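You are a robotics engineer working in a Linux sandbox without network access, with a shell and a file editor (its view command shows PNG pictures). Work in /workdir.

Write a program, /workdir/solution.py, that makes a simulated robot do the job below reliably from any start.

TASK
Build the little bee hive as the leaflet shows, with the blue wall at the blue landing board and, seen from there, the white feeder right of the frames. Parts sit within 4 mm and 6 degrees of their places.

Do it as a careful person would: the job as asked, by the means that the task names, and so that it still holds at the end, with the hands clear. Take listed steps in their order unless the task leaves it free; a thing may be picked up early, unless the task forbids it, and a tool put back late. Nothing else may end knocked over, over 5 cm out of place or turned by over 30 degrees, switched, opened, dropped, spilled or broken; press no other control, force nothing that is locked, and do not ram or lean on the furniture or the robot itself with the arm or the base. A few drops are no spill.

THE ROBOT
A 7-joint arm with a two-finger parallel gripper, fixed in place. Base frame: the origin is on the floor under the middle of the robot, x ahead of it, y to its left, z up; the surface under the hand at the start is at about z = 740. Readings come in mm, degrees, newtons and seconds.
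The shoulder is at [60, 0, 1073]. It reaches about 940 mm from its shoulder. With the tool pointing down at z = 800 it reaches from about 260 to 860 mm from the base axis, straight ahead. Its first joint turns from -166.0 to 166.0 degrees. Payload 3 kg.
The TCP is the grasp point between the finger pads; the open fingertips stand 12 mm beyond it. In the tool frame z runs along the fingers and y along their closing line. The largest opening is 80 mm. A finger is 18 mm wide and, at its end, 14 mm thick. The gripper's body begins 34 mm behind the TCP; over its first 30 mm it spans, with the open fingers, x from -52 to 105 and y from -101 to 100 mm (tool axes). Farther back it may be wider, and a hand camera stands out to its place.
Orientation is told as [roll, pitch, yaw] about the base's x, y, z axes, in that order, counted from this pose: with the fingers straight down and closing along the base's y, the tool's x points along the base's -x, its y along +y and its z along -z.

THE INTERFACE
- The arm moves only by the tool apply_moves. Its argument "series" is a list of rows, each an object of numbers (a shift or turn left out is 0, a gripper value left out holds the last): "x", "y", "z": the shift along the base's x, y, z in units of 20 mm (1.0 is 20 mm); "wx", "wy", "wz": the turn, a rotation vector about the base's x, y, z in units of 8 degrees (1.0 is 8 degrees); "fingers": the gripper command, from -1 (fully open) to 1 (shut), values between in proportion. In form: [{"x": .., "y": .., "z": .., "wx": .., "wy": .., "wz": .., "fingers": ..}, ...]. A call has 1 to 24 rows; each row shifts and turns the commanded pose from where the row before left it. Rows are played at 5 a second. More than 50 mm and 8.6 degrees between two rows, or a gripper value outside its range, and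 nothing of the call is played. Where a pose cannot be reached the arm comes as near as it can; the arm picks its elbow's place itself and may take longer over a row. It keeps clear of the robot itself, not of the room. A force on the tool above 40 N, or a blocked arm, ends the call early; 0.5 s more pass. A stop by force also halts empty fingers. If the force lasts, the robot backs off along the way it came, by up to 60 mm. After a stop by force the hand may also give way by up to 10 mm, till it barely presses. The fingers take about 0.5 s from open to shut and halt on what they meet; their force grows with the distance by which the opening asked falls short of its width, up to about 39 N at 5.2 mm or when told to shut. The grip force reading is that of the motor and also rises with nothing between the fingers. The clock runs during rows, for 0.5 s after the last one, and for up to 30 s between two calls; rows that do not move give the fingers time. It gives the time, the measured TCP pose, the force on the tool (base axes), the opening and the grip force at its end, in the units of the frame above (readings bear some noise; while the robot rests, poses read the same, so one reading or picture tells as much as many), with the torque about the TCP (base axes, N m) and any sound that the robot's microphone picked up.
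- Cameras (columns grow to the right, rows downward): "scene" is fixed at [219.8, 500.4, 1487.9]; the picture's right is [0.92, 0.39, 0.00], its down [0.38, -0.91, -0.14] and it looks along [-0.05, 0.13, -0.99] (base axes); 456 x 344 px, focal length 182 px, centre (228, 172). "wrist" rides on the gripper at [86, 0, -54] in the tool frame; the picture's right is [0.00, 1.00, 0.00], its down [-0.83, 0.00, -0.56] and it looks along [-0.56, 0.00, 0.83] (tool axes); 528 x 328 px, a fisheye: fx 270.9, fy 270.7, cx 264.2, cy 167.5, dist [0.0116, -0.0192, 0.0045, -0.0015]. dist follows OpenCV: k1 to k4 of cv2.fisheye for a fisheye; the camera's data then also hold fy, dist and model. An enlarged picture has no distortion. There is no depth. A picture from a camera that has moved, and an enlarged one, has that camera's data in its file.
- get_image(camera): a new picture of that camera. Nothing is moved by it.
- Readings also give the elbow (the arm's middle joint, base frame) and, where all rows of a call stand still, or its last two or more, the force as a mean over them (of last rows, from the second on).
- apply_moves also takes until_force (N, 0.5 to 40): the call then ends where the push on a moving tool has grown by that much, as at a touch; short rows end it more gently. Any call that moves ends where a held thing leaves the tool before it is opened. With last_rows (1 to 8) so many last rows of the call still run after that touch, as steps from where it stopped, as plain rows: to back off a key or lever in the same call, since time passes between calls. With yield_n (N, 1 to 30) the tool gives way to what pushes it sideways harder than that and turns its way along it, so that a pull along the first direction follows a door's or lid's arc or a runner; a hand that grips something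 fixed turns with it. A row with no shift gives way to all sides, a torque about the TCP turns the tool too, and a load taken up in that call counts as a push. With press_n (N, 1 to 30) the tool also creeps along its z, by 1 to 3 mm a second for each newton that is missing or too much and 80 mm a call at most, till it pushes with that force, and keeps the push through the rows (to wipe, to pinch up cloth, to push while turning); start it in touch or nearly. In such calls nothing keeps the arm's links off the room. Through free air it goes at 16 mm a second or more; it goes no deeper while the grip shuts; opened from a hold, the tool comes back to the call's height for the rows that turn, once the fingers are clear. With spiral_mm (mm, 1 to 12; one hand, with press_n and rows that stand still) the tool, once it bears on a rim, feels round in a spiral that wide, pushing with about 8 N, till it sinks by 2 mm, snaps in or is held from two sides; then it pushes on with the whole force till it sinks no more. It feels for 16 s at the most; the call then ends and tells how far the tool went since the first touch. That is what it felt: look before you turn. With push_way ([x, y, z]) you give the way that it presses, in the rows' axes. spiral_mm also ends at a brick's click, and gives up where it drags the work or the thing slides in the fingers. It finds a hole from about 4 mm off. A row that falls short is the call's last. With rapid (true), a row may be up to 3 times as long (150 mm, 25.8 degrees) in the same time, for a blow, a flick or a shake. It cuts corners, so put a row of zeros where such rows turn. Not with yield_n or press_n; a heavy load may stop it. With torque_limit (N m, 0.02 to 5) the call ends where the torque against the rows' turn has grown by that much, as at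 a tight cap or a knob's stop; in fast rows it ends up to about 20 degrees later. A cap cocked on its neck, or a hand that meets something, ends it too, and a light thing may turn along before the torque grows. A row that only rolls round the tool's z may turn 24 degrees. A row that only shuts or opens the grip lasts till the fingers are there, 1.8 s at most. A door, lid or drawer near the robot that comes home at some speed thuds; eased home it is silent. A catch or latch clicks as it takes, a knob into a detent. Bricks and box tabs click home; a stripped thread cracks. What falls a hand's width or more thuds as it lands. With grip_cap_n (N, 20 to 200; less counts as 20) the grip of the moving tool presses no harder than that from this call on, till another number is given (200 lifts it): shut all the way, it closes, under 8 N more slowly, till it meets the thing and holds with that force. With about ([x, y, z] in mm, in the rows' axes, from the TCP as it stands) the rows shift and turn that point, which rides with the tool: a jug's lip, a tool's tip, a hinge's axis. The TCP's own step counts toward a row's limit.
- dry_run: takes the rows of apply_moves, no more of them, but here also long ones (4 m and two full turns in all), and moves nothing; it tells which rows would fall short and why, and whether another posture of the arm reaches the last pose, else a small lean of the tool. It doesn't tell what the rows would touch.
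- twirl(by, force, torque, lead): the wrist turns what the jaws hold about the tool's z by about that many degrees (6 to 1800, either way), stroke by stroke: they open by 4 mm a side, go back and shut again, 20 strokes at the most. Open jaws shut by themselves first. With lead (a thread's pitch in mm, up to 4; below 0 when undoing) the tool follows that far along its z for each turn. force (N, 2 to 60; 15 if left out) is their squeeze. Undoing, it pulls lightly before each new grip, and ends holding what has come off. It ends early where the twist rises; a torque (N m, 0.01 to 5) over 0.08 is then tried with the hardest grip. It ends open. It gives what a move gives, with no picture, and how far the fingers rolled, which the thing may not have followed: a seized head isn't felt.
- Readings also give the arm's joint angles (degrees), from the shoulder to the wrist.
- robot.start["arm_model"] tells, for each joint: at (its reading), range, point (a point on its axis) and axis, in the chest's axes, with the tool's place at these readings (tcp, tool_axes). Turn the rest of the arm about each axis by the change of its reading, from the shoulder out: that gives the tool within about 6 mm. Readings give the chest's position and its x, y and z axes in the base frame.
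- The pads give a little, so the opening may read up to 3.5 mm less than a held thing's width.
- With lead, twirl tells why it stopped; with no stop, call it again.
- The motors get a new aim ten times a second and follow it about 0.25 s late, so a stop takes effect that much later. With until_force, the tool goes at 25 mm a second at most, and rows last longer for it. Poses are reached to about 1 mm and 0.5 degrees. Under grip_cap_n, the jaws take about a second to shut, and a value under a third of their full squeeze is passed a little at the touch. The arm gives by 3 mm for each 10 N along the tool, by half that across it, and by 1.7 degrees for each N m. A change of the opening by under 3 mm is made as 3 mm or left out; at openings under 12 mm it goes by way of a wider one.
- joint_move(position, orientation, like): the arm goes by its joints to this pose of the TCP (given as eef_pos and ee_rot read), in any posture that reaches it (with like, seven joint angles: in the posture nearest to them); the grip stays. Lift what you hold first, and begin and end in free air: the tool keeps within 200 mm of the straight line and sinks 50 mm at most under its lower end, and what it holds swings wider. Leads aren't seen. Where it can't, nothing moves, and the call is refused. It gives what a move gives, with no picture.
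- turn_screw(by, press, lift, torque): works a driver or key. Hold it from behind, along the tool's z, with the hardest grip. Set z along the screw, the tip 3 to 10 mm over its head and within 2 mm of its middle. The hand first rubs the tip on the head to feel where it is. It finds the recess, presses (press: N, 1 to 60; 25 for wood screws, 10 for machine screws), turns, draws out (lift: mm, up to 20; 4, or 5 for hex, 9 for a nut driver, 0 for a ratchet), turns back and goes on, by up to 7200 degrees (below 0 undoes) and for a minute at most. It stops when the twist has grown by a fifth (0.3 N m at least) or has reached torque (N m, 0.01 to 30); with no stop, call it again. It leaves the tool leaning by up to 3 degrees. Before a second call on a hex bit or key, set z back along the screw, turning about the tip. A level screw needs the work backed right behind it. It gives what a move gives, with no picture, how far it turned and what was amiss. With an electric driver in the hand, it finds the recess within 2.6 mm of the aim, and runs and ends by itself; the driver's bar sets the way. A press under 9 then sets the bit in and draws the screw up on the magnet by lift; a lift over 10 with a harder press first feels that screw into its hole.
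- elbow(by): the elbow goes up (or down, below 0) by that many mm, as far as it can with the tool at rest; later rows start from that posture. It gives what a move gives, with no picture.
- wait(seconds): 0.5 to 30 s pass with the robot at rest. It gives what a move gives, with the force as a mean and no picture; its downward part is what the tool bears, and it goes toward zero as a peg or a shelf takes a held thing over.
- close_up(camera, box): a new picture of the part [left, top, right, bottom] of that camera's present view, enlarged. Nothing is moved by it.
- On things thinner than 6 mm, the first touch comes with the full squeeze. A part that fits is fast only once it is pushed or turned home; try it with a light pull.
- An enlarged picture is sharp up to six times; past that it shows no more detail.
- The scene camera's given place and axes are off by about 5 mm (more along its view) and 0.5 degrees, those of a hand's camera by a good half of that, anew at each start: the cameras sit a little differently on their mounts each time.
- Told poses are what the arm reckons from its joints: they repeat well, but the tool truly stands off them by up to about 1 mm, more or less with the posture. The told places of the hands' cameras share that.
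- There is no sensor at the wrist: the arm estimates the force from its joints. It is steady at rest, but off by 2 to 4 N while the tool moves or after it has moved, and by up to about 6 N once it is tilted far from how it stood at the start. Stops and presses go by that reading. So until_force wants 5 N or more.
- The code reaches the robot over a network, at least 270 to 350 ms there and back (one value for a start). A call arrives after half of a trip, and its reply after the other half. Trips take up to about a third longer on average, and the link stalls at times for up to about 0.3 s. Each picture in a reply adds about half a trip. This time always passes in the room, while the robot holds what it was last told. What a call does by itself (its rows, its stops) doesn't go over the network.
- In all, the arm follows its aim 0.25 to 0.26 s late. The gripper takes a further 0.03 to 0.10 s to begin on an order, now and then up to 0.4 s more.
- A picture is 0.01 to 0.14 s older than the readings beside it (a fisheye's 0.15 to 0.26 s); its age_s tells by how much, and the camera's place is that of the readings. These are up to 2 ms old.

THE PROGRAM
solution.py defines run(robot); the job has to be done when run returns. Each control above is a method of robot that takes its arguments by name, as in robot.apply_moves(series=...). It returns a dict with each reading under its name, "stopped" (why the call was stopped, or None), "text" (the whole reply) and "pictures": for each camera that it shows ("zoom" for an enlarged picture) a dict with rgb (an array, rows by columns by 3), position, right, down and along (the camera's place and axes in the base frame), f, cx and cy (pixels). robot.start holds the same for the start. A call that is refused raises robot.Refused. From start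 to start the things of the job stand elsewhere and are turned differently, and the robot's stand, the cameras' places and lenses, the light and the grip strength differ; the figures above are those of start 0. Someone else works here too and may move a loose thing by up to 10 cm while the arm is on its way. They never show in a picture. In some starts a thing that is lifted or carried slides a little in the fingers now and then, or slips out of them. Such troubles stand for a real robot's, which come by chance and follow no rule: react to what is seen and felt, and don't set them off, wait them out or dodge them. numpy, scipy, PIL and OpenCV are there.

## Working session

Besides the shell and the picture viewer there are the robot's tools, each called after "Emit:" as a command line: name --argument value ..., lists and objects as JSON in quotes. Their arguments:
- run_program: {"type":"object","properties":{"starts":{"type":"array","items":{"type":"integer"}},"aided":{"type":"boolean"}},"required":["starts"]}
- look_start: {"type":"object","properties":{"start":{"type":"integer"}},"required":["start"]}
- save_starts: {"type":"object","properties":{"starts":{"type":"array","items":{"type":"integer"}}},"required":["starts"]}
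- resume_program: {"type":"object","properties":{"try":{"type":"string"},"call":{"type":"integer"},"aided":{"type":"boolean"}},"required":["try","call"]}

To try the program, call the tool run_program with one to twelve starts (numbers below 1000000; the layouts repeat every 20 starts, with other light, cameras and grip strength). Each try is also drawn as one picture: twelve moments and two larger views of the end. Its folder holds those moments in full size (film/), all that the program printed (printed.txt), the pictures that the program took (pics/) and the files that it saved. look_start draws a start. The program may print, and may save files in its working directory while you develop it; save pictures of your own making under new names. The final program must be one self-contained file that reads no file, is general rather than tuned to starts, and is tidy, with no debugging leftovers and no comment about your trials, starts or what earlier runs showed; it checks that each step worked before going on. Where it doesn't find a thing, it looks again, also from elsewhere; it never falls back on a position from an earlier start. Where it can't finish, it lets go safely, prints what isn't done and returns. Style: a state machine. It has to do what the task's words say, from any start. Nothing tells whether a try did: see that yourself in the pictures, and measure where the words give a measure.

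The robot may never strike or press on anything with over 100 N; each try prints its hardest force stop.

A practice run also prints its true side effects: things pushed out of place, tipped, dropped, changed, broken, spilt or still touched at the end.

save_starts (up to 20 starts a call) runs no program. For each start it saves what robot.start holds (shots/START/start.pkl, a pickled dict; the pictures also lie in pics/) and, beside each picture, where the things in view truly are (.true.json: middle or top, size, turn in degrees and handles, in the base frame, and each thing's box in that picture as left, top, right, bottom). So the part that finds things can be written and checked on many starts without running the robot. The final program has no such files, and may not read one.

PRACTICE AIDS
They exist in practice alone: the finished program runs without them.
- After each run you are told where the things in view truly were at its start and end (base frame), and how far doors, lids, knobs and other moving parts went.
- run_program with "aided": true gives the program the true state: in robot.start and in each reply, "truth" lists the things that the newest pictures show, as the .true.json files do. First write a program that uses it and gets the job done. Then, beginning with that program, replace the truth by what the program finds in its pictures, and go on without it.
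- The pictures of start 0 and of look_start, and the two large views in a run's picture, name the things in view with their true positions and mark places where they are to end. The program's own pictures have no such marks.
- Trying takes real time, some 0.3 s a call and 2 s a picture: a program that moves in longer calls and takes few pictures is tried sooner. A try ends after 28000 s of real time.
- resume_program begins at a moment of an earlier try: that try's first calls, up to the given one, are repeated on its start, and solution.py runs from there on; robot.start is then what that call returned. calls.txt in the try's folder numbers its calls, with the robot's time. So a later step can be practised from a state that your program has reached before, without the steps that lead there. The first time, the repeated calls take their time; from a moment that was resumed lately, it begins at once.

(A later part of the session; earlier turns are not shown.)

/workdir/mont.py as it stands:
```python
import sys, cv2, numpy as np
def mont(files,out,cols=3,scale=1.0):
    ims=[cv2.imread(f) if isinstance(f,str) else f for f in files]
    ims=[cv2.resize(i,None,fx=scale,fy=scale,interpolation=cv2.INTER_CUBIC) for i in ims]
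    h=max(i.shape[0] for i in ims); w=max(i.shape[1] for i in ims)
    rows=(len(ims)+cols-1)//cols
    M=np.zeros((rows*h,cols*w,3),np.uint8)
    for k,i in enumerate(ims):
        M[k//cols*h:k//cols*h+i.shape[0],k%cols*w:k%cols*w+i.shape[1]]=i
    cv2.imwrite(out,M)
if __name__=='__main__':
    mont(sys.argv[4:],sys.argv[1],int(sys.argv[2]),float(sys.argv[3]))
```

View /workdir/runs/036_start212/film.png

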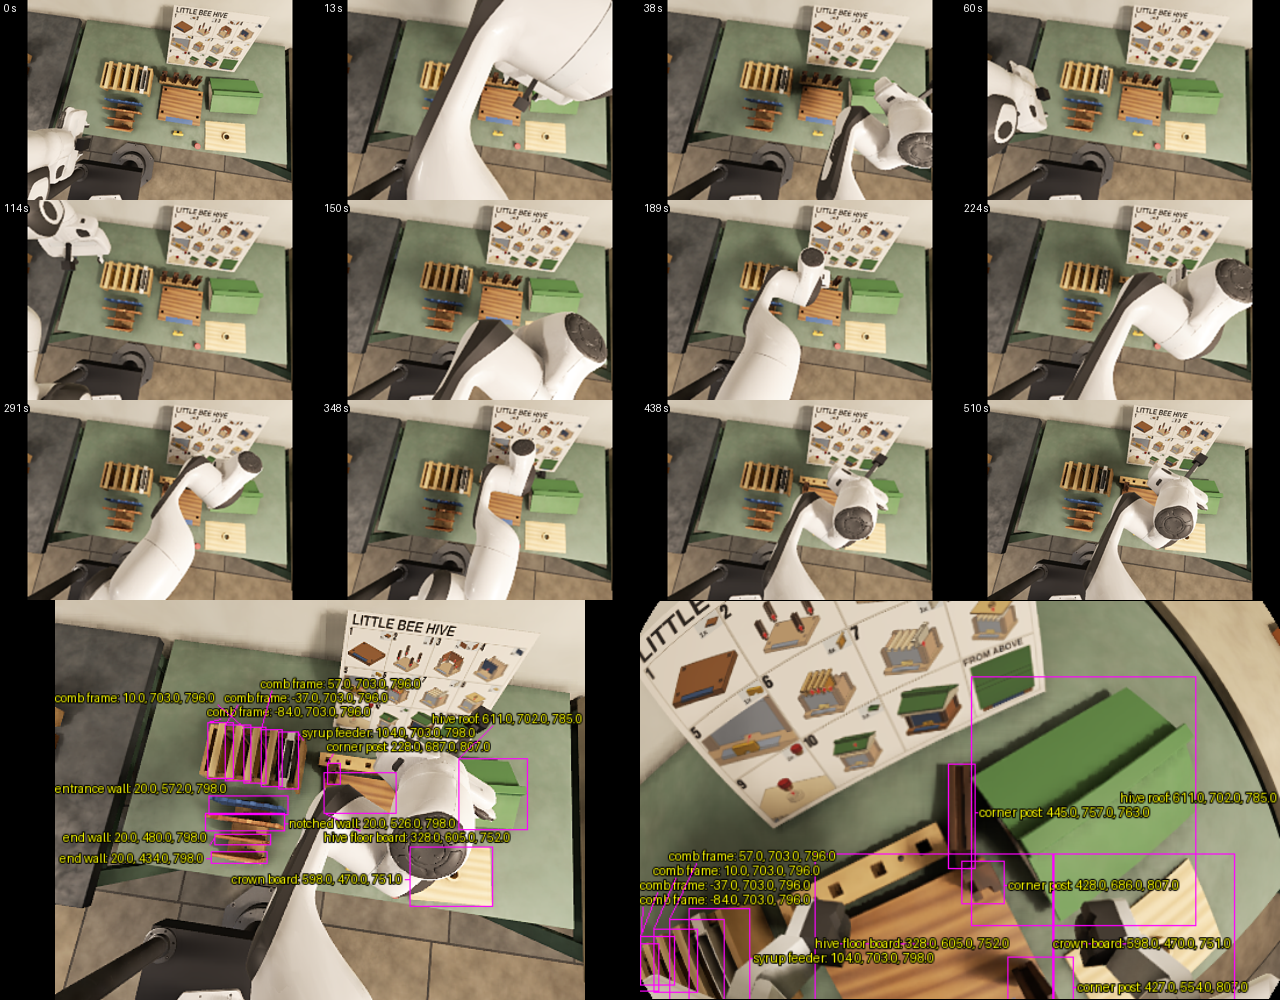

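View /workdir/runs/036_start218/film.png

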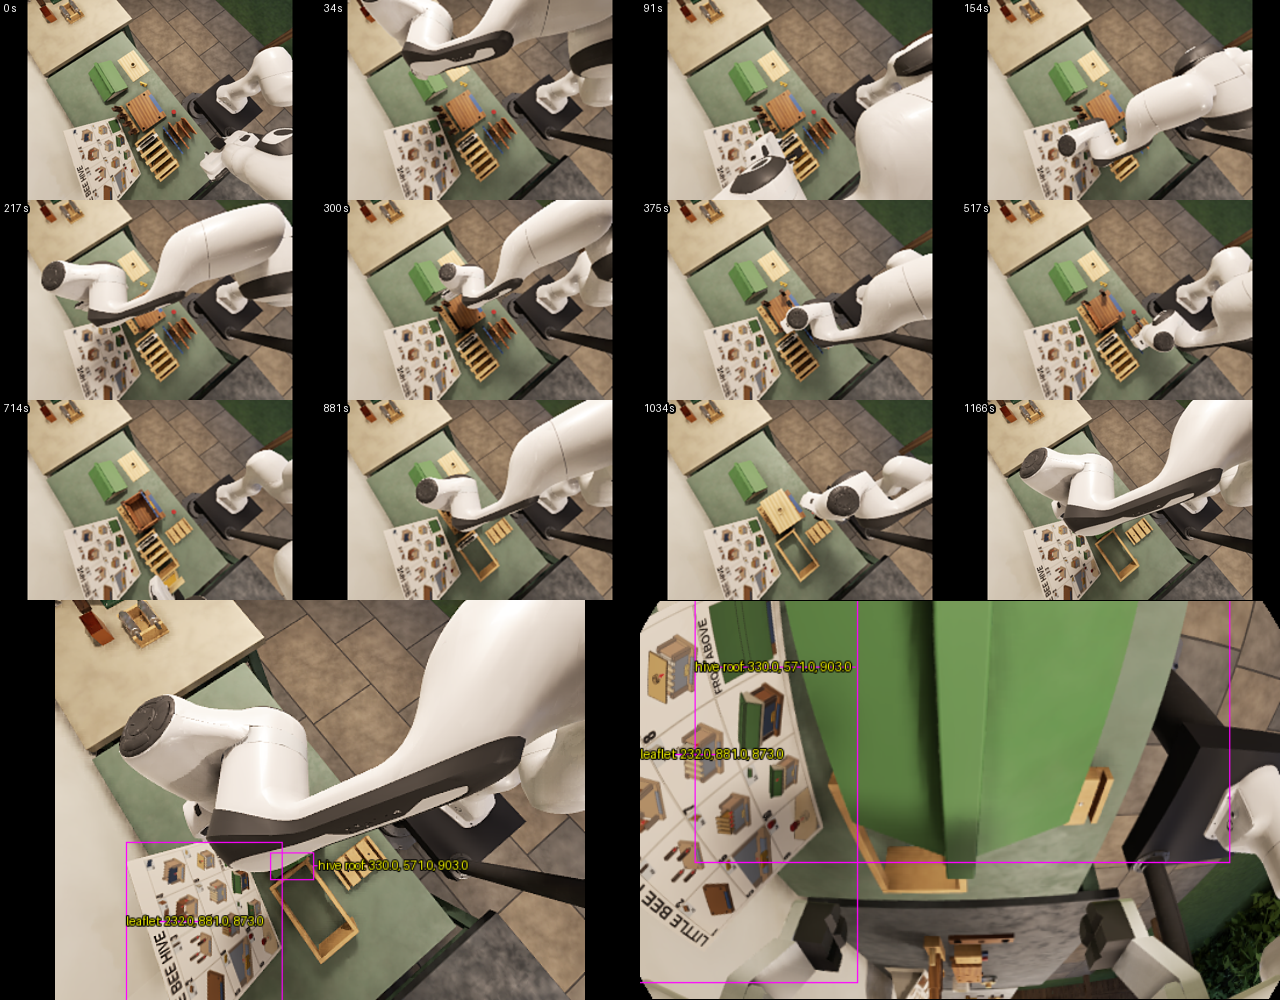

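```bash
cd /workdir && ls runs/036_start212 runs/036_start218 && cat pv.py && cat src/i_build.py
```

```text
runs/036_start212:
calls.txt
film
film.png
pics
printed.txt
solution.py

runs/036_start218:
calls.txt
film
film.png
pics
printed.txt
solution.py
import glob,cv2,sys
from mont import mont
d=glob.glob(f'runs/{sys.argv[1]}*')[0]
cu=[(int(l.split()[0]),float(l.split()[1])) for l in open(d+'/calls.txt').read().splitlines() if 'close_up' in l]
P=sorted(glob.glob(d+'/pics/*zoom.png')); n=len(P); ims=[]
for i in eval(sys.argv[2]):
    im=cv2.imread(P[i]); cv2.putText(im,f"{i%n} c{cu[i][0]} t{cu[i][1]:.0f}",(4,34),0,1.2,(0,255,255),3); ims.append(im)
mont(ims,'pics/m.png',int(sys.argv[3]),float(sys.argv[4])); print(n)


# ---------------------------------------------------------------- the state machine

HIGH = TABLE + 285.0                     # the hand stays above this over parts of the table that it does not know
HINT, THERE, SURE = 0.25, 0.38, 0.5      # beliefs: worth a closer look, still in its place, settled
STANCES = [(0, 20), (-65, 4), (65, 4), (0, 52), (0, -5), (0, 32), (-50, 20), (50, 20), (0, 8), (0, 44),
           (180, 20), (180, 4), (0, -18), (-50, 44), (50, 44), (180, 44), (0, 60)]     # turn and pitch of a look
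HOPS = 1.7 * np.array([(0, 0), (1, 0), (-1, 0), (0, 1), (0, -1), (0, 0), (1, 1), (-1, -1), (-1, 1), (1, -1),
                       (0, 0), (2, 0), (-2, 0), (0, 2), (0, -2)])     # shifts of the aim after misses, five to a grip
WALLS = (END_KIND, BACK_KIND, BLUE_KIND)
PATIENCE = 18                            # troubles in one step before the work is given up


def note(*what):
    pass


class Builder:
    """Each state is a method that returns the next state."""

    def __init__(self, robot):
        self.robot, self.arm, self.bench = robot, Arm(robot), Bench()
        self.kinematics = self.arm.kinematics
        self.todo = leaflet_steps()
        self.lookouts, self.close_ups = [], []
        self.part = self.plan = self.origin = self.aim = None
        self.held = self.looks = None    # the held part's pose in the hand: as it is taken to be, as last seen
        self.aside, self.share = None, 0.0    # the first picture of that look, and how well it fitted
        self.troubles, self.misses = 0, Counter()

    def run(self):
        state = self.find_floor
        while state:
            note("STATE", state.__name__)
            try:
                state = state()
            except (Trouble, self.robot.Refused) as trouble:
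                print(f"{self.step.kind.name if self.todo else 'at the end'}: {trouble}")
                self.troubles += 1
                if state == self.withdraw:
                    state = self.report
                else:
                    state = self.recover if self.troubles < PATIENCE + 3 else self.withdraw

    @property
    def step(self):
        return self.todo[0]

    @property
    def load(self):
        return [] if self.held is None else [(self.part.kind.shape, self.held)]

    @property
    def seats(self):
        return [self.bench.floor @ seat for seat in self.step.seats]

    @property
    def goal(self):
        """Where the held part is to go; a seat moves with the floor board."""
        planned = self.plan.place.goal
        if self.plan.purpose != BUILD:
            return planned
        return min(self.seats, key=lambda seat: np.linalg.norm(turn_between(seat, planned)))

    @property
    def sideways(self):
        return self.plan.purpose == BUILD and self.step.way[2] == 0

    # ---- getting about

    def lack(self, level):
        return level - heights(outfit(self.arm.hand, self.arm.gap, self.load))[0]

    def rise(self, level):
        """Lifts the hand and its load to the level: straight up, and where the arm cannot do so, by its joints."""
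        arm = self.arm
        if self.lack(level) > 6:
            arm.play(arm.rows(arm.hand, shifted(arm.hand, self.lack(level) * UP), 30.0, 7.0))
        for share in (0, 0.2, 0.4):
            if self.lack(level) > 40:
                outward = arm.hand[:3, 3] * [1, 1, 0]
                target = shifted(arm.hand, self.lack(level) * UP + share * (520 * unit(outward) - outward))
                postures = [q for q in self.kinematics.solutions(target) if np.abs(q - arm.joints).max() < 40]
                if postures:
                    note("unbend", share, arm.joints)
                    costs = [np.abs(q - arm.joints).max() / 10 + self.kinematics.cost(q) for q in postures]
                    arm.jump(target, postures[np.argmin(costs)])

    def travel(self, target, joints):
        """Goes over the things on the table to a pose that is above them all, and tells whether it got there."""
        shift, turn = self.arm.off(target)
        skyline = self.bench.skyline(self.part)
        if (self.lack(skyline) < 0 and shift < 150 and turn < 20 and np.abs(joints - self.arm.joints).max() < 40
                and self.arm.can_follow([target])):
            self.arm.follow([target])
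            return True
        self.rise(skyline + 55)
        self.check_hold()
        if self.lack(skyline) > 0:
            raise Trouble("the arm does not get clear of the table")
        return self.arm.cross(target, joints, self.load)

    def go_to(self, hand):
        """Travels to a pose if that is easy to reach, and tells whether it did."""
        cost, joints = self.kinematics.follow([hand])
        return cost < 3 and self.travel(hand, joints[0])

    def looks_at(self, point, radius=None):
        """Pictures of a place from high up, each from another side, enlarged to the radius if one is given."""
        azimuth, level = self.kinematics.azimuth(point), max(HIGH, self.bench.skyline() + 60)
        around, stands, taken = point + ring(12, 0, 8), [], []
        for turn, pitch in STANCES:
            hands = (self.arm.viewpoint(point, distance, azimuth + turn, pitch) for distance in range(250, 990, 15))
            stands.append(next(T for T in hands if heights(outfit(T, 80))[0] > level))
        for hand in sorted(stands, key=lambda T: self.bench.hidden((T @ self.arm.camera)[:3, 3], around) > 0.6):
            along = (hand @ self.arm.camera)[:3, 2]
            if all(along @ other < 0.945 for other in taken) and self.go_to(hand):
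                taken.append(along)
                yield self.arm.shoot(radius and point + ring(radius, 0, 8))

    def pictures(self, point, count, radius=None):
        return list(itertools.islice(self.looks_at(point, radius), count))

    def spot(self, azimuth, radius):
        return apply(pose(*self.kinematics.shoulder[:2], TABLE, azimuth), [radius, 0, 0])

    # ---- getting to know the table

    def find_floor(self):
        self.arm.open_to(80)
        scene = [View(self.robot.get_image(camera="scene")["pictures"]["scene"])] * (self.troubles < 2)
        round_trip = (self.pictures(self.spot(azimuth, 560), 1) for azimuth in (60, 20, -20, -60, 100, -100))
        for views in itertools.chain([scene], round_trip):
            for rating, T in locate(views, FLOOR_KIND, self.kinematics.shoulder, 900):
                note("floor", rating, T[:2, 3])
                if rating > THERE:
                    self.bench.floor = T
                    return self.calibrate
        raise Trouble("the floor board is not to be seen")

    def calibrate(self):
        """Looks at the floor board from several sides, which tells how the camera sits on the hand."""
        centre = apply(self.bench.floor, BOARD * UP)
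        azimuth = self.kinematics.azimuth(centre)
        radius = np.linalg.norm((centre - self.kinematics.shoulder)[:2]) + 75
        self.lookouts = [self.arm.shoot() for turn in (34, -28, 0)
                         if self.go_to(self.arm.viewpoint(self.spot(azimuth + turn, radius), 490, azimuth + turn, 18))]
        found = locate(self.lookouts[-1:], FLOOR_KIND, centre, 250)
        if not found or found[0][0] < HINT:
            raise Trouble("the floor board is not where it seemed to be")
        floor = found[0][1]
        near = [self.arm.shoot(apply(floor, 1.1 * FLOOR.corners))
                for turn, pitch, distance in ((-80, 5, 330), (0, 34, 300), (80, 5, 330), (0, 0, 300))
                if self.go_to(self.arm.viewpoint(apply(floor, BOARD * UP), distance, azimuth + turn, pitch))]
        mount, sag, floor = calibrate(self.lookouts + near, floor)
        beliefs = [belief([view], FLOOR_KIND, floor) for view in near]
        note("cal", found[0][0], mount[:3, 3], sag, beliefs, floor[:2, 3], yaw_of(floor))
        if len(near) < 2 or min(beliefs) < SURE:
            raise Trouble("the pictures of the floor board do not agree")
        self.arm.mount, self.arm.sag, self.bench.floor = mount, sag, floor
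        return self.survey

    def survey(self):
        for kind, count in KIT.items():
            if len(self.bench.of(kind)) < count:
                self.find(kind, count)
        self.bench.take_stock()
        self.lookouts, self.troubles = [], 0
        return self.choose

    def places(self):
        """Places on the table around the floor board."""
        azimuth = self.kinematics.azimuth(self.bench.floor[:3, 3])
        return [self.spot(azimuth + turn, radius) for turn, radius in
                ((25, 360), (-15, 400), (-25, 780), (25, 720), (0, 700), (55, 500), (-50, 560))]

    def sights(self):
        """Sets of pictures to search: those at hand, then new ones from more and more places."""
        yield self.lookouts
        yield from (views for _, views in self.close_ups[::-1])
        yield from (self.pictures(place, 1) for place in self.places())

    def find(self, kind, count):
        """Searches until count parts of the kind are known that stand as they should, and tells whether they are."""
        bench, doubted = self.bench, []
        for views in self.sights():
            missing = count - len(bench.of(kind))
            for rating, T in locate(views, kind, bench.floor[:3, 3], 680, bench.things(), missing + 1):
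                if rating > HINT and not any(alike(kind, T, U, 8) for U in doubted):
                    doubted.append(T)
                    note("hint", kind.name, rating, T[:2, 3])
                    self.examine(kind, T)
                    if len(bench.of(kind)) >= count:
                        return True
        return False

    def examine(self, kind, T):
        """Looks closer, from two sides, at what may be a part, and notes it if it is one."""
        bench, centre = self.bench, apply(T, kind.shape.centre)
        at_hand = [views for point, views in self.close_ups
                   if np.linalg.norm((point - centre)[:2]) + kind.shape.radius < 165]
        for views in at_hand[-1:] + [None]:
            if views is None:
                views = self.pictures(centre, 2, max(kind.shape.radius + 30, 130))
                self.close_ups.append((centre, views))
            if len(views) < 2:
                continue
            fits = [bench.sight_part(views, kind, T)]
            if fits[0][1] < 0.65:
                fits += [bench.sight_part(views, kind, guess)
                         for _, guess in locate(views, kind, centre, kind.shape.radius + 20, bench.things())]
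            U, rating = max(fits, key=lambda fit: fit[1])
            note("examined", kind.name, rating, U[:3, 3], yaw_of(U))
            if rating > SURE and not overlaps(kind.shape, U, bench.things()):
                return bench.loose.append(Part(kind, U))

    # ---- taking a part

    def choose(self):
        """Picks the part for the next step, and plans how to move it."""
        step, bench = self.step, self.bench
        self.part, self.close_ups = None, []
        if self.troubles >= PATIENCE:
            return self.withdraw
        if not bench.of(step.kind) and not self.find(step.kind, 1):
            raise Trouble("it is not to be seen")
        for fallen, method in itertools.product((True, False), (self.direct_plan, self.indirect_plan)):
            plans = [(method(part), part) for part in bench.of(step.kind) if part.fallen == fallen]
            if any(plan for plan, _ in plans):
                self.plan, self.part = min((p for p in plans if p[0]), key=lambda p: p[0].pick.cost + p[0].place.cost)
                note("plan", step.kind.name, self.plan.purpose, self.plan.pick.cost, self.plan.place.cost, self.plan.pick.grip.hand[:3, 3], tilt_of(self.plan.pick.grip.hand), self.plan.place.drop)
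                self.troubles += 0.5 * (self.plan.purpose != BUILD)
                return self.approach
        self.part = max(bench.of(step.kind), key=lambda part: part.fallen)
        self.troubles += 1
        raise Trouble("there is no way to move it")

    def direct_plan(self, part):
        return self.bench.planner(self.kinematics, part).plan(self.step, part.T, self.seats, part.banned)

    def indirect_plan(self, part):
        """A plan that first brings the part to where it can be taken better, or that pushes it into place."""
        step, bench, planner = self.step, self.bench, self.bench.planner(self.kinematics, part)
        flat, seat = on_table(part.kind.shape, part.T) is not None, self.seated(part.T, 12)
        return (seat is not None and part.kind in HANGING and planner.nudge(part.kind.shape, part.T, seat)
                or flat and planner.slide(step, part.T, self.seats, bench.ground, part.banned)
                or planner.set_down(step, part.T, self.seats, bench.berths(part, step.lies), part.banned)
                or seat is None and planner.drag(step, part.T, bench.ground))

    def still_there(self):
        """Fits the part to a new picture. Returns how far it is from where it was taken to be, or None."""
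        part = self.part
        view = self.arm.shoot(apply(part.T, part.kind.shape.centre) + ring(part.kind.shape.radius + 20, 0, 8))
        if len(view.edges(part.kind.shape, part.T, self.bench.things(part))[0]) < 30:
            return 0.0
        T = self.bench.sight_part([view], part.kind, part.T, part)[0]
        rating = self.bench.confirms([view], part, T)
        note("there", rating, apply(inv(part.T), T[:3, 3]), yaw_of(inv(part.T) @ T))
        if rating < THERE:
            return None
        way, part.T = separation(part.kind.shape, T, part.T), T
        return way

    def approach(self):
        """Goes above the part and then near it, checking each time that it is still where it was."""
        arm, part, pick = self.arm, self.part, self.plan.pick
        hand, clear, top = pick.route.path
        if arm.gap < 70:
            arm.open_to(80)
        onward = self.plan.place.route.path[1:] if self.plan.purpose in (SLIDE, DRAG, NUDGE) else []
        if not (self.travel(top, pick.route.joints) and arm.can_follow([clear, hand, *onward])):
            part.banned.append(pick.grip)
            self.troubles += 0.5
            note("banned")
            return self.choose
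        for near in (False, True):
            between_pads = unit(UP - hand[2, 1] * hand[:3, 1])
            arm.follow([shifted(part.T @ pick.grip.hand, 45 * between_pads) if near else clear])
< truncated lines 304-368 >
...glide(path[-3], 2.0, until_force=8)
            note("nudged", arm.off(path[-3]), arm.reading["ft_force"])
            arm.follow([path[0]], 8.0)
        arm.follow(self.plan.pick.route.path[1:], 15.0)
        self.part.T = self.plan.place.goal
        return self.search

    # ---- bringing it to its place

    def holding(self):
        return abs(self.arm.gap - self.plan.pick.grip.width) < 5

    def check_hold(self):
        if self.held is not None and not self.holding():
            raise Trouble("it slipped out of the fingers")

    def lift(self):
        """Lifts the part. One that sticks in a sideways seat is drawn out first."""
        arm, step, seat = self.arm, self.step, self.seats[0]
        if step.way[2] == 0 and np.linalg.norm((self.part.T - seat)[:3, 3]) < step.depth + 8:
            arm.follow([shifted(arm.hand, -(step.depth + 4) * seat[:3, :3] @ step.way + 0.5 * UP)], 4.0)
        arm.follow([shifted(arm.hand, 20 * UP)], 7.0)
        arm.follow(self.plan.pick.route.path[1:], 25.0)
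        self.check_hold()
        return self.carry

    def carry(self):
        arm, route = self.arm, self.plan.place.route
        self.part.T = arm.hand @ self.held
        if not (self.travel(route.path[-1], route.joints) and arm.can_follow(route.path[-2::-1])):
            self.part.banned.append(self.plan.pick.grip)
            raise Trouble("the arm cannot reach its place")
        return self.align

    def sight_held(self, view):
        """Fits the held part to a picture, and tells whether it has moved in the fingers since the last look.

        A slide is made up for if it is more than the camera's error. An end wall shows too little to tell its slide.
        """
        shape, plain = self.part.kind.shape, self.part.kind is not END_KIND
        self.check_hold()
        looks, share = fit_in_hand(view.in_hand(self.aside), shape, self.looks, -view.hand[2, :3], search=plain)
        moved = share < self.share - 0.18 or (plain and separation(shape, self.looks, looks) > 5)
        foot = shape.corners[:, 2].min() * UP
        shift = apply(inv(self.held) @ looks, foot) - foot
        turn = np.linalg.norm(turn_between(self.held, looks))
        beside = [0, looks[1, 3] - self.held[1, 3], 0]
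        note("held", share, shift, turn, moved)
        self.share = share
        if share > 0.5:
            self.looks = looks if plain else shifted(self.held, beside)
        if share > 0.5 and plain:
            if np.linalg.norm(shift[:2]) > 3.5 or turn * shape.radius > 210:
                self.held = shifted(looks, np.negative(beside))
            elif abs(shift[2]) > 3.5:
                self.held = self.held @ pose(z=shift[2])
        self.part.T = view.hand @ self.held
        return moved

    def sight_hive(self, views):
        """Fits the hive to the pictures, as far as they show it, and tells how far it has moved."""
        bench, before = self.bench, self.bench.floor
        if not bench.shows_hive(views):
            return 0.0
        for span in (0, 125):
            floor, rating = bench.sight_hive(views, span)
            note("hive", span, rating, (inv(before) @ floor)[:2, 3], yaw_of(inv(before) @ floor))
            way = separation(FLOOR, before, floor)
            if rating > (THERE if way < 4 else SURE):
                bench.floor = floor
                return way
        raise Trouble("the hive is not where it was")

    def align(self):
        """Brings the part to just before its goal, by what two pictures show of both."""
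        arm, building, path = self.arm, self.plan.purpose == BUILD, self.plan.place.route.path
        arm.follow([path[-2], shifted(path[-2], path[-2][:3, :2] @ [8, 6] * [1, 1, 0])])
        self.aside, self.part.T = arm.shoot(), arm.hand @ self.held
        if building and self.sight_hive([self.aside]) > 10:
            return self.reroute
        near = shifted(self.goal @ inv(self.held),
                       path[1][:3, 3] - path[0][:3, 3] if self.sideways else (self.step.depth + 25) * UP)
        arm.follow([shifted(near, max(path[-2][2, 3] - near[2, 3] - 20, 0) * UP), near], 20.0)
        view = arm.shoot()
        self.sight_held(view)
        if building and self.sight_hive([view]) > 10:
            return self.reroute
        return self.set_before if self.sideways else self.enter

    def reroute(self):
        """Plans the way anew, as the hive has been moved."""
        print("The hive has moved.")
        planner = self.bench.planner(self.kinematics, self.part)
        place = planner.place(self.step, self.plan.pick.grip.width, self.held, self.seats)
        if not place:
            raise Trouble("its place is out of reach with this grip")
        self.plan = self.plan._replace(place=place)
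        self.rise(planner.skyline + 55)
        return self.carry

    def stray(self):
        """How far the aim is put off because the held part's foot is seen beside the place it is taken to have.

        A post's peg is in plain view, so its line of sight counts in full.
        """
        hand, shape = self.arm.hand, self.part.kind.shape
        eye = (hand @ self.arm.camera @ self.arm.mount)[:3, 3]
        taken, seen = (apply(hand @ T, shape.corners[:, 2].min() * UP) - eye for T in (self.held, self.looks))
        plain = shape is POST and tilt_of(hand) < 30
        stray = seen * taken[2] / seen[2] - taken if plain else 0.6 * (seen - taken) * [1, 1, 0]
        note("stray", stray)
        return np.clip(stray, -3, 3)

    def set_before(self):
        """Sets the block down on the floor board, before the entrance."""
        arm, step, seat = self.arm, self.step, self.goal
        T = shifted(seat, seat[:3, :2] @ (HOPS[self.misses[BUILD] % 3] - (step.depth + 2) * step.way[:2]))
        hand = shifted(T @ inv(self.held), -self.stray())
        arm.settle(shifted(hand, 9 * UP))
        arm.glide(shifted(hand, -4 * UP), 1.0, until_force=5)
        note("set", arm.hand[2, 3] - hand[2, 3])
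        self.check_hold()
        arm.open_to(self.plan.pick.grip.width + 10)
        self.part.T, self.held = T, None
        self.misses[BUILD] += 1
        return self.push_in

    def push_in(self):
        """Pushes the block home with the fingertips."""
        arm, step, seat = self.arm, self.step, self.goal
        hand, way = seat @ self.plan.pick.grip.hand, seat[:3, :3] @ step.way
        tips = np.vstack([apply(T, shape.solids[0]) for shape, T in fingers(hand, 0)])
        tips = tips[tips[:, 2] < heights([(step.kind.shape, seat)])[1]]
        home = shifted(hand, ((apply(seat, step.kind.shape.corners) @ way).min() - (tips @ way).max()) * way)
        start = shifted(home, -(step.depth + 5) * way)
        arm.follow([start], 10.0)
        arm.open_to(24)
        arm.settle(start)
        arm.glide(shifted(home, 2.5 * way), 2.0, until_force=8)
        note("pushed", (home[:3, 3] - arm.hand[:3, 3]) @ way, bool(arm.reading["stopped"]), arm.reading["ft_force"])
        arm.follow([shifted(home, -8 * way), shifted(start, 50 * UP)], 15.0)
        arm.open_to(80)
        return self.verify

    def enter(self):
        """Feels the part into the mouth of its seat, after each miss a little to another side."""
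        arm, step, goal, drop = self.arm, self.step, self.goal, self.plan.place.drop
        hop = HOPS[self.misses[self.plan.purpose] % len(HOPS)]
        self.aim = shifted(goal @ inv(self.held), goal[:3, :2] @ hop * [1, 1, 0] + drop * UP - self.stray())
        depth = step.depth - drop
        arm.settle(shifted(self.aim, (depth + 24) * UP))
        stopped = depth > 12 and arm.glide(shifted(self.aim, (depth - 9) * UP), 2.5, until_force=7)
        note("entry", hop, stopped, arm.hand[2, 3] - self.aim[2, 3], arm.reading["ft_force"], arm.reading["torque"])
        stopped = stopped and arm.hand[2, 3] - self.aim[2, 3] > depth - 2
        self.check_hold()
        swung = step.kind in WALLS and self.sight_held(arm.shoot())
        return self.miss if stopped or swung else self.lower

    def lower(self):
        """Lowers the part till it bears on its seat."""
        arm, aim = self.arm, self.aim
        arm.glide(shifted(aim, 4 * UP), 4.0, until_force=12)
        note("slide", bool(arm.reading["stopped"]), arm.hand[2, 3] - aim[2, 3], arm.reading["ft_force"], arm.reading["torque"])
        arm.glide(shifted(aim, -(0 if self.plan.place.drop else 12) * UP), 1.0, until_force=7)
        note("seat", bool(arm.reading["stopped"]), arm.hand[2, 3] - aim[2, 3], arm.reading["ft_force"], arm.reading["torque"])
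        self.check_hold()
        return self.miss if arm.hand[2, 3] - aim[2, 3] > max(self.step.depth / 3, 10) else self.release

    def miss(self):
        """Lifts a part that did not go in. After five misses it is put back, or let go if that was being done."""
        purpose = self.plan.purpose
        self.misses[purpose] += 1
        last = self.misses[purpose] % 5 == 0
        if last and purpose != BUILD:
            return self.release
        self.arm.follow([shifted(self.aim, (self.step.depth + 25) * UP)], 10.0)
        if last:
            raise Trouble("it does not go in")
        return self.align

    def release(self):
        arm, part, width, path = self.arm, self.part, self.plan.pick.grip.width, self.plan.place.route.path
        planner = self.bench.planner(self.kinematics, part)
        arm.open_to(planner.opening(arm.hand, width, (20, 14, 9, 6), 0.7) or width + 3.5)
        part.T, self.held = self.goal, None
        arm.follow([shifted(arm.hand, 20 * UP)], 10.0)
        arm.follow([shifted(arm.hand, (path[-2][2, 3] - arm.hand[2, 3]) * UP)], 25.0)
        arm.open_to(80)
        return self.verify if self.plan.purpose == BUILD else self.search

    # ---- checking it

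    def seated(self, T, within=3.2):
        """The seat in which a part at pose T sits, or None."""
        kind = self.step.kind
        for seat in self.seats:
            D = inv(seat) @ T
            turn = np.linalg.norm(turn_between(seat, T)) if kind.period else tilt_of(D)
            if np.linalg.norm(apply(D, kind.shape.centre) - kind.shape.centre) < within and turn < 4.5:
                return seat
        return None

    def verify(self):
        """Checks in a picture that the part sits in its seat. The roof hides the hive, but was felt to go over it."""
        bench, part = self.bench, self.part
        views = [self.arm.shoot()]
        self.sight_hive(views)
        part.T = self.goal
        fits = [refine(views, part.kind, part.T @ pose(yaw=turn), bench.things(part), lift=1.5)
                for turn in part.kind.twists]
        rating, T = max(((bench.confirms(views, part, T), T) for T in fits), key=lambda fit: fit[0])
        note("verify", bench.shows_hive(views), rating, (inv(part.T) @ T)[:3, 3], yaw_of(inv(part.T) @ T))
        if rating > SURE and (bench.shows_hive(views) or part.kind is ROOF_KIND):
            if self.seated(T) is not None:
                return self.advance
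            if self.off_centre(T):
                part.T = T
                return self.recentre
        return self.search

    def off_centre(self, T):
        """Whether a part at pose T is the roof, down on the hive and worth another shift."""
        return (self.step.kind is ROOF_KIND and self.plan.purpose == BUILD and self.seated(T, 9) is not None
                and self.troubles < PATIENCE)

    def recentre(self):
        """Shifts the roof, which has play on the hive, to its place without lifting it off."""
        arm, route, grip = self.arm, self.plan.place.route, self.plan.pick.grip
        print("roof: it sits off centre")
        self.troubles += 1
        if not self.travel(route.path[-1], route.joints):
            raise Trouble("the arm cannot reach its place")
        arm.follow([route.path[-2], shifted(self.part.T @ grip.hand, 30 * UP)])
        if not self.take_hold():
            return self.search
        self.aim = self.goal @ grip.hand
        arm.follow([shifted(arm.hand, 3 * UP), shifted(self.aim, 6 * UP)], 1.5)
        return self.lower

    def advance(self):
        bench, part = self.bench, self.part
        bench.loose.remove(part)
        bench.add(part.kind.shape, inv(bench.floor) @ part.T)
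        self.part, self.troubles, self.misses = None, 0, Counter()
        self.todo.pop(0)
        return self.choose if self.todo else self.withdraw

    # ---- when things go wrong

    def recover(self):
        bench = self.bench
        if bench.ground is None:
            return self.find_floor if self.troubles < PATIENCE else self.withdraw
        if self.held is not None and self.holding():
            if self.plan.purpose != SLIDE:
                return self.put_back
            self.arm.open_to(self.plan.pick.opening)
        if self.held is not None:
            self.part.T, self.held = self.arm.hand @ self.held, None
            note("dropped from", self.part.T[:3, 3], "rest", self.origin[:3, 3])
        self.rise(bench.skyline(self.part) + 55)
        return self.search if self.part else self.choose

    def put_back(self):
        """Takes the held part back to where it came from, to be taken anew."""
        self.plan = Plan(SET_DOWN, self.plan.pick, Place(0, self.origin, 0, self.plan.pick.route))
        self.rise(self.bench.skyline(self.part) + 55)
        return self.carry

    def search(self):
        """Looks from several sides for the part, which may lie anyhow, and at what stands around it."""
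        bench, part = self.bench, self.part
        last = np.r_[apply(part.T, part.kind.shape.centre)[:2], TABLE + 50]
        self.arm.open_to(80)
        for place, radius in [(last, 170), (last, 300), *((place + 40 * UP, 220) for place in self.places())]:
            views = self.pictures(place, 4, radius)
            rating, T = bench.seek(views, part, place, radius + 40)
            note("seek", rating, *([] if T is None else [T[:3, 3], yaw_of(T), tilt_of(T)]))
            if rating > SURE:
                break
        else:
            bench.loose.remove(part)
            self.part = None
            raise Trouble("it is not to be seen")
        part.T = T
        self.sight_hive(views)
        seat = self.seated(T)
        if seat is not None:
            part.T = seat
            return self.advance
        if self.off_centre(T):
            return self.recentre
        part.fallen = True
        bench.review(views, part)
        self.troubles += 0.5
        return self.choose

    # ---- ends

    def withdraw(self):
        """Sets down what may still be held, and takes the hand clear."""
        if self.held is not None:
            self.arm.glide(shifted(self.arm.hand, -300 * UP), 5.0, until_force=8)
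            self.arm.open_to(self.arm.gap + 12)
            self.held = None
        self.rise(self.bench.skyline() + 80)
        return self.report

    def report(self):
        print("Not done: " + ", ".join(step.kind.name for step in self.todo) if self.todo else "The hive is built.")


def run(robot):
    Builder(robot).run()
```

```bash
cd /workdir && wc -l src/*.py && cat devtail.py && cat rs.py && cat snap.py && cat mk.sh && tail -5 runs/036_start218/calls.txt
```

```text
   163 src/a_geo.py
    86 src/b_kit.py
   220 src/c_vis.py
   120 src/d_arm.py
   120 src/e_move.py
   322 src/f_find.py
   269 src/g_plan.py
   148 src/h_bench.py
   657 src/i_build.py
  2105 total


# ---- development wrapper
import pickle, time, traceback, os
NOTES, SHOTS, SNAPS = ['0 STATE start'], [], []
RESUME = None
def _fmt(w):
    if isinstance(w, (str, bool, np.bool_)) or w is None: return str(w)
    try: return np.array2string(np.round(np.array(w, float), 2), separator=',', suppress_small=True, max_line_width=300).replace(' ', '')
    except Exception: return str(w)
def _dump():
    open('notes.txt', 'w').write('\n'.join(NOTES) + '\n'); pickle.dump(SHOTS, open('shots.pkl', 'wb')); pickle.dump(SNAPS, open('snaps.pkl', 'wb'))
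def note(*what):
    B = BUILDER
    NOTES.append(f"{B.arm.reading['t']:.0f} " + ' '.join(_fmt(w) for w in what))
    if what[:2] == ('STATE', 'choose'):
        SNAPS.append(dict(t=B.arm.reading['t'], start=START, left=len(B.todo), floor=B.bench.floor, mount=B.arm.mount, sag=B.arm.sag, opening=B.arm.opening,
                          loose=[(p.kind.name, p.T) for p in B.bench.loose], built=[T for _, T in B.bench.built],
                          homes=[(k.name, T) for k, T in B.bench.homes], ground=B.bench.ground.solids))
_shoot = Arm.shoot
def _shoot2(self, points=None):
    v = _shoot(self, points); B = BUILDER
    SHOTS.append(dict(jpg=cv2.imencode('.png', v.rgb)[1], told=v.told, f=v.f, c=v.c, hand=v.hand, gap=self.gap, mount=self.mount, sag=self.sag, note=len(NOTES),
                      name=[n for n in NOTES if 'STATE' in n][-1].split()[-1], left=len(B.todo), floor=B.bench.floor, held=B.held, kind=B.part and B.part.kind.name,
                      part=None if B.part is None else B.part.T, loose=[(p.kind.name, p.T) for p in B.bench.loose], built=[T for _, T in B.bench.built]))
    NOTES.append(f'   shot {len(SHOTS)-1}')
    return v
Arm.shoot = _shoot2
_print = print
def print(*a):
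    note('PRINT', *a); _print(*a)
def run(robot):
    global BUILDER, START
    t = time.process_time(); now = robot.start
    if RESUME:
        import base64, zlib
        s = pickle.loads(zlib.decompress(base64.b64decode(RESUME)))
        class Proxy:
            start = s['start']
            def __getattr__(self, n): return getattr(robot, n)
        B = BUILDER = Builder(Proxy()); START = s['start']
        if 'eef_pos' not in now: now = robot.wait(seconds=0.5)
        B.arm.reading, B.arm.mount, B.arm.opening, B.bench.floor = now, s['mount'], s['opening'], s['floor']
        B.arm.sag = s.get('sag', 0.0)
        for T in s['built'][1:]: B.bench.add(B.todo.pop(0).kind.shape, T)
        kinds = {k.name: k for k in KIT}
        B.bench.loose = [Part(kinds[n], T) for n, T in s['loose']]
        B.bench.homes = [(kinds[n], T) for n, T in s.get('homes', s['loose'])]; B.bench.racks = racks(B.bench.homes); B.bench.ground = Shape(s['ground'], step=500)
        B.find_floor = B.choose
        if 'experiment' in globals(): B.run = lambda: experiment(B)
    else:
        START = {k: v for k, v in now.items() if k != 'pictures'}; START['pictures'] = {'wrist': dict(now['pictures']['wrist'])}
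        START['pictures']['wrist']['rgb'] = np.zeros_like(now['pictures']['wrist']['rgb'])
        BUILDER = Builder(robot)
    try: BUILDER.run()
    except Exception: _print(traceback.format_exc()[-1500:])
    _print(f"t={BUILDER.arm.reading['t']:.0f} cpu={time.process_time()-t:.0f} shots={len(SHOTS)}")
    _dump()
# rs.py RUN left [nth] -> builds solution.py for a resume from the snapshot with so many steps left; prints the call number
import sys,glob,pickle,base64,zlib,re,subprocess
d=sorted(glob.glob(f'/workdir/runs/{sys.argv[1]}*'))[0]
S=[s for s in pickle.load(open(d+'/snaps.pkl','rb')) if s['left']==int(sys.argv[2])]; s=S[int(sys.argv[3]) if len(sys.argv)>3 else 0]
subprocess.run(['./mk.sh'])
src=open('solution.py').read().replace('RESUME = None','RESUME = '+repr(base64.b64encode(zlib.compress(pickle.dumps(s))).decode()))
open('solution.py','w').write(src)
print(d,s['t'])
L=open(d+'/calls.txt').read().splitlines()
for l in L:
    m=re.findall(r'[\d.]+',l)
    if len(m)>1 and abs(float(m[1])-s['t'])<6: print(l[:100])
from sv import *
def snap(run,left,nth=0):
    s=[s for s in pickle.load(open(rundir(run)+'/snaps.pkl','rb')) if s['left']==left][nth]
    class R: start=s['start']; Refused=KeyError
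    B=Builder(R()); B.arm.mount,B.arm.opening,B.bench.floor=s['mount'],s['opening'],s['floor']
    for T in s['built'][1:]: B.bench.add(B.todo.pop(0).kind.shape,T)
    B.bench.loose=[Part(KINDS[n],T) for n,T in s['loose']]
    B.bench.homes=[(KINDS[n],T) for n,T in s.get('homes',s['loose'])]; B.bench.racks=racks(B.bench.homes); B.bench.ground=Shape(s['ground'],step=500)
    return B
#!/bin/bash
cd /workdir; cat src/*.py devtail.py > solution.py; python -c "import solution" && wc -l solution.py
655 1160.5 s apply_moves
656 1162.0 s apply_moves
657 1163.2 s apply_moves
658 1163.5 s close_up
659 1165.3 s apply_moves
```

```bash
cd /workdir && python pv.py 036_start212 "range(-8,0)" 4 0.6 && sed -n 300,372p src/i_build.py
```

```text
68
            self.troubles += 1
            arm.open_to(pick.opening)
            return False
        self.held = self.looks = inv(pick.grip.hand)
        return True

    def grasp(self):
        if not self.take_hold():
            self.arm.follow(self.plan.pick.route.path[1:], 15.0)
            return self.search
        self.origin = self.part.T
        return self.slide if self.plan.purpose == SLIDE else self.lift

    def slide(self):
        path = self.plan.place.route.path
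        self.arm.follow(path[1:-2], 12.0)
        T = self.arm.hand @ self.held
        self.part.T = slid(self.origin, [*(T - self.origin)[:2, 3], yaw_of(T @ inv(self.origin))])
        self.arm.open_to(self.plan.pick.opening)
        self.held = None
        self.arm.follow(path[-2:])
        self.part.banned = []
        return self.choose

    def drag(self):
        """Presses the shut fingers on the part and draws it along."""
        arm, path = self.arm, self.plan.place.route.path
        shift = path[-3][:3, 3] - path[0][:3, 3]
        arm.open_to(0)
        arm.glide(shifted(self.part.T @ self.plan.pick.grip.hand, -8 * UP), 2.5, until_force=6)
        arm.glide(shifted(arm.hand, -2.5 * UP), 2.0)
        arm.glide(shifted(arm.hand, shift), 4.0)
        note("dragged", shift, arm.reading["ft_force"])
        arm.follow([shifted(arm.hand, 20 * UP), *path[-2:]], 20.0)
        self.part.T = shifted(self.part.T, shift)
        return self.search

    def nudge(self):
        """Pushes a part that hangs off centre along its notches, with the shut fingers."""
        arm, path = self.arm, self.plan.place.route.path
        print(f"{self.part.kind.name}: it hangs off centre")
        arm.open_to(0)
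        if not arm.glide(path[0], 5.0, until_force=8):
            arm.settle(path[0])
            arm.glide(path[-3], 2.0, until_force=8)
            note("nudged", arm.off(path[-3]), arm.reading["ft_force"])
            arm.follow([path[0]], 8.0)
        arm.follow(self.plan.pick.route.path[1:], 15.0)
        self.part.T = self.plan.place.goal
        return self.search

    # ---- bringing it to its place

    def holding(self):
        return abs(self.arm.gap - self.plan.pick.grip.width) < 5

    def check_hold(self):
        if self.held is not None and not self.holding():
            raise Trouble("it slipped out of the fingers")

    def lift(self):
        """Lifts the part. One that sticks in a sideways seat is drawn out first."""
        arm, step, seat = self.arm, self.step, self.seats[0]
        if step.way[2] == 0 and np.linalg.norm((self.part.T - seat)[:3, 3]) < step.depth + 8:
            arm.follow([shifted(arm.hand, -(step.depth + 4) * seat[:3, :3] @ step.way + 0.5 * UP)], 4.0)
        arm.follow([shifted(arm.hand, 20 * UP)], 7.0)
        arm.follow(self.plan.pick.route.path[1:], 25.0)
        self.check_hold()
        return self.carry

    def carry(self):
        arm, route = self.arm, self.plan.place.route
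        self.part.T = arm.hand @ self.held
```

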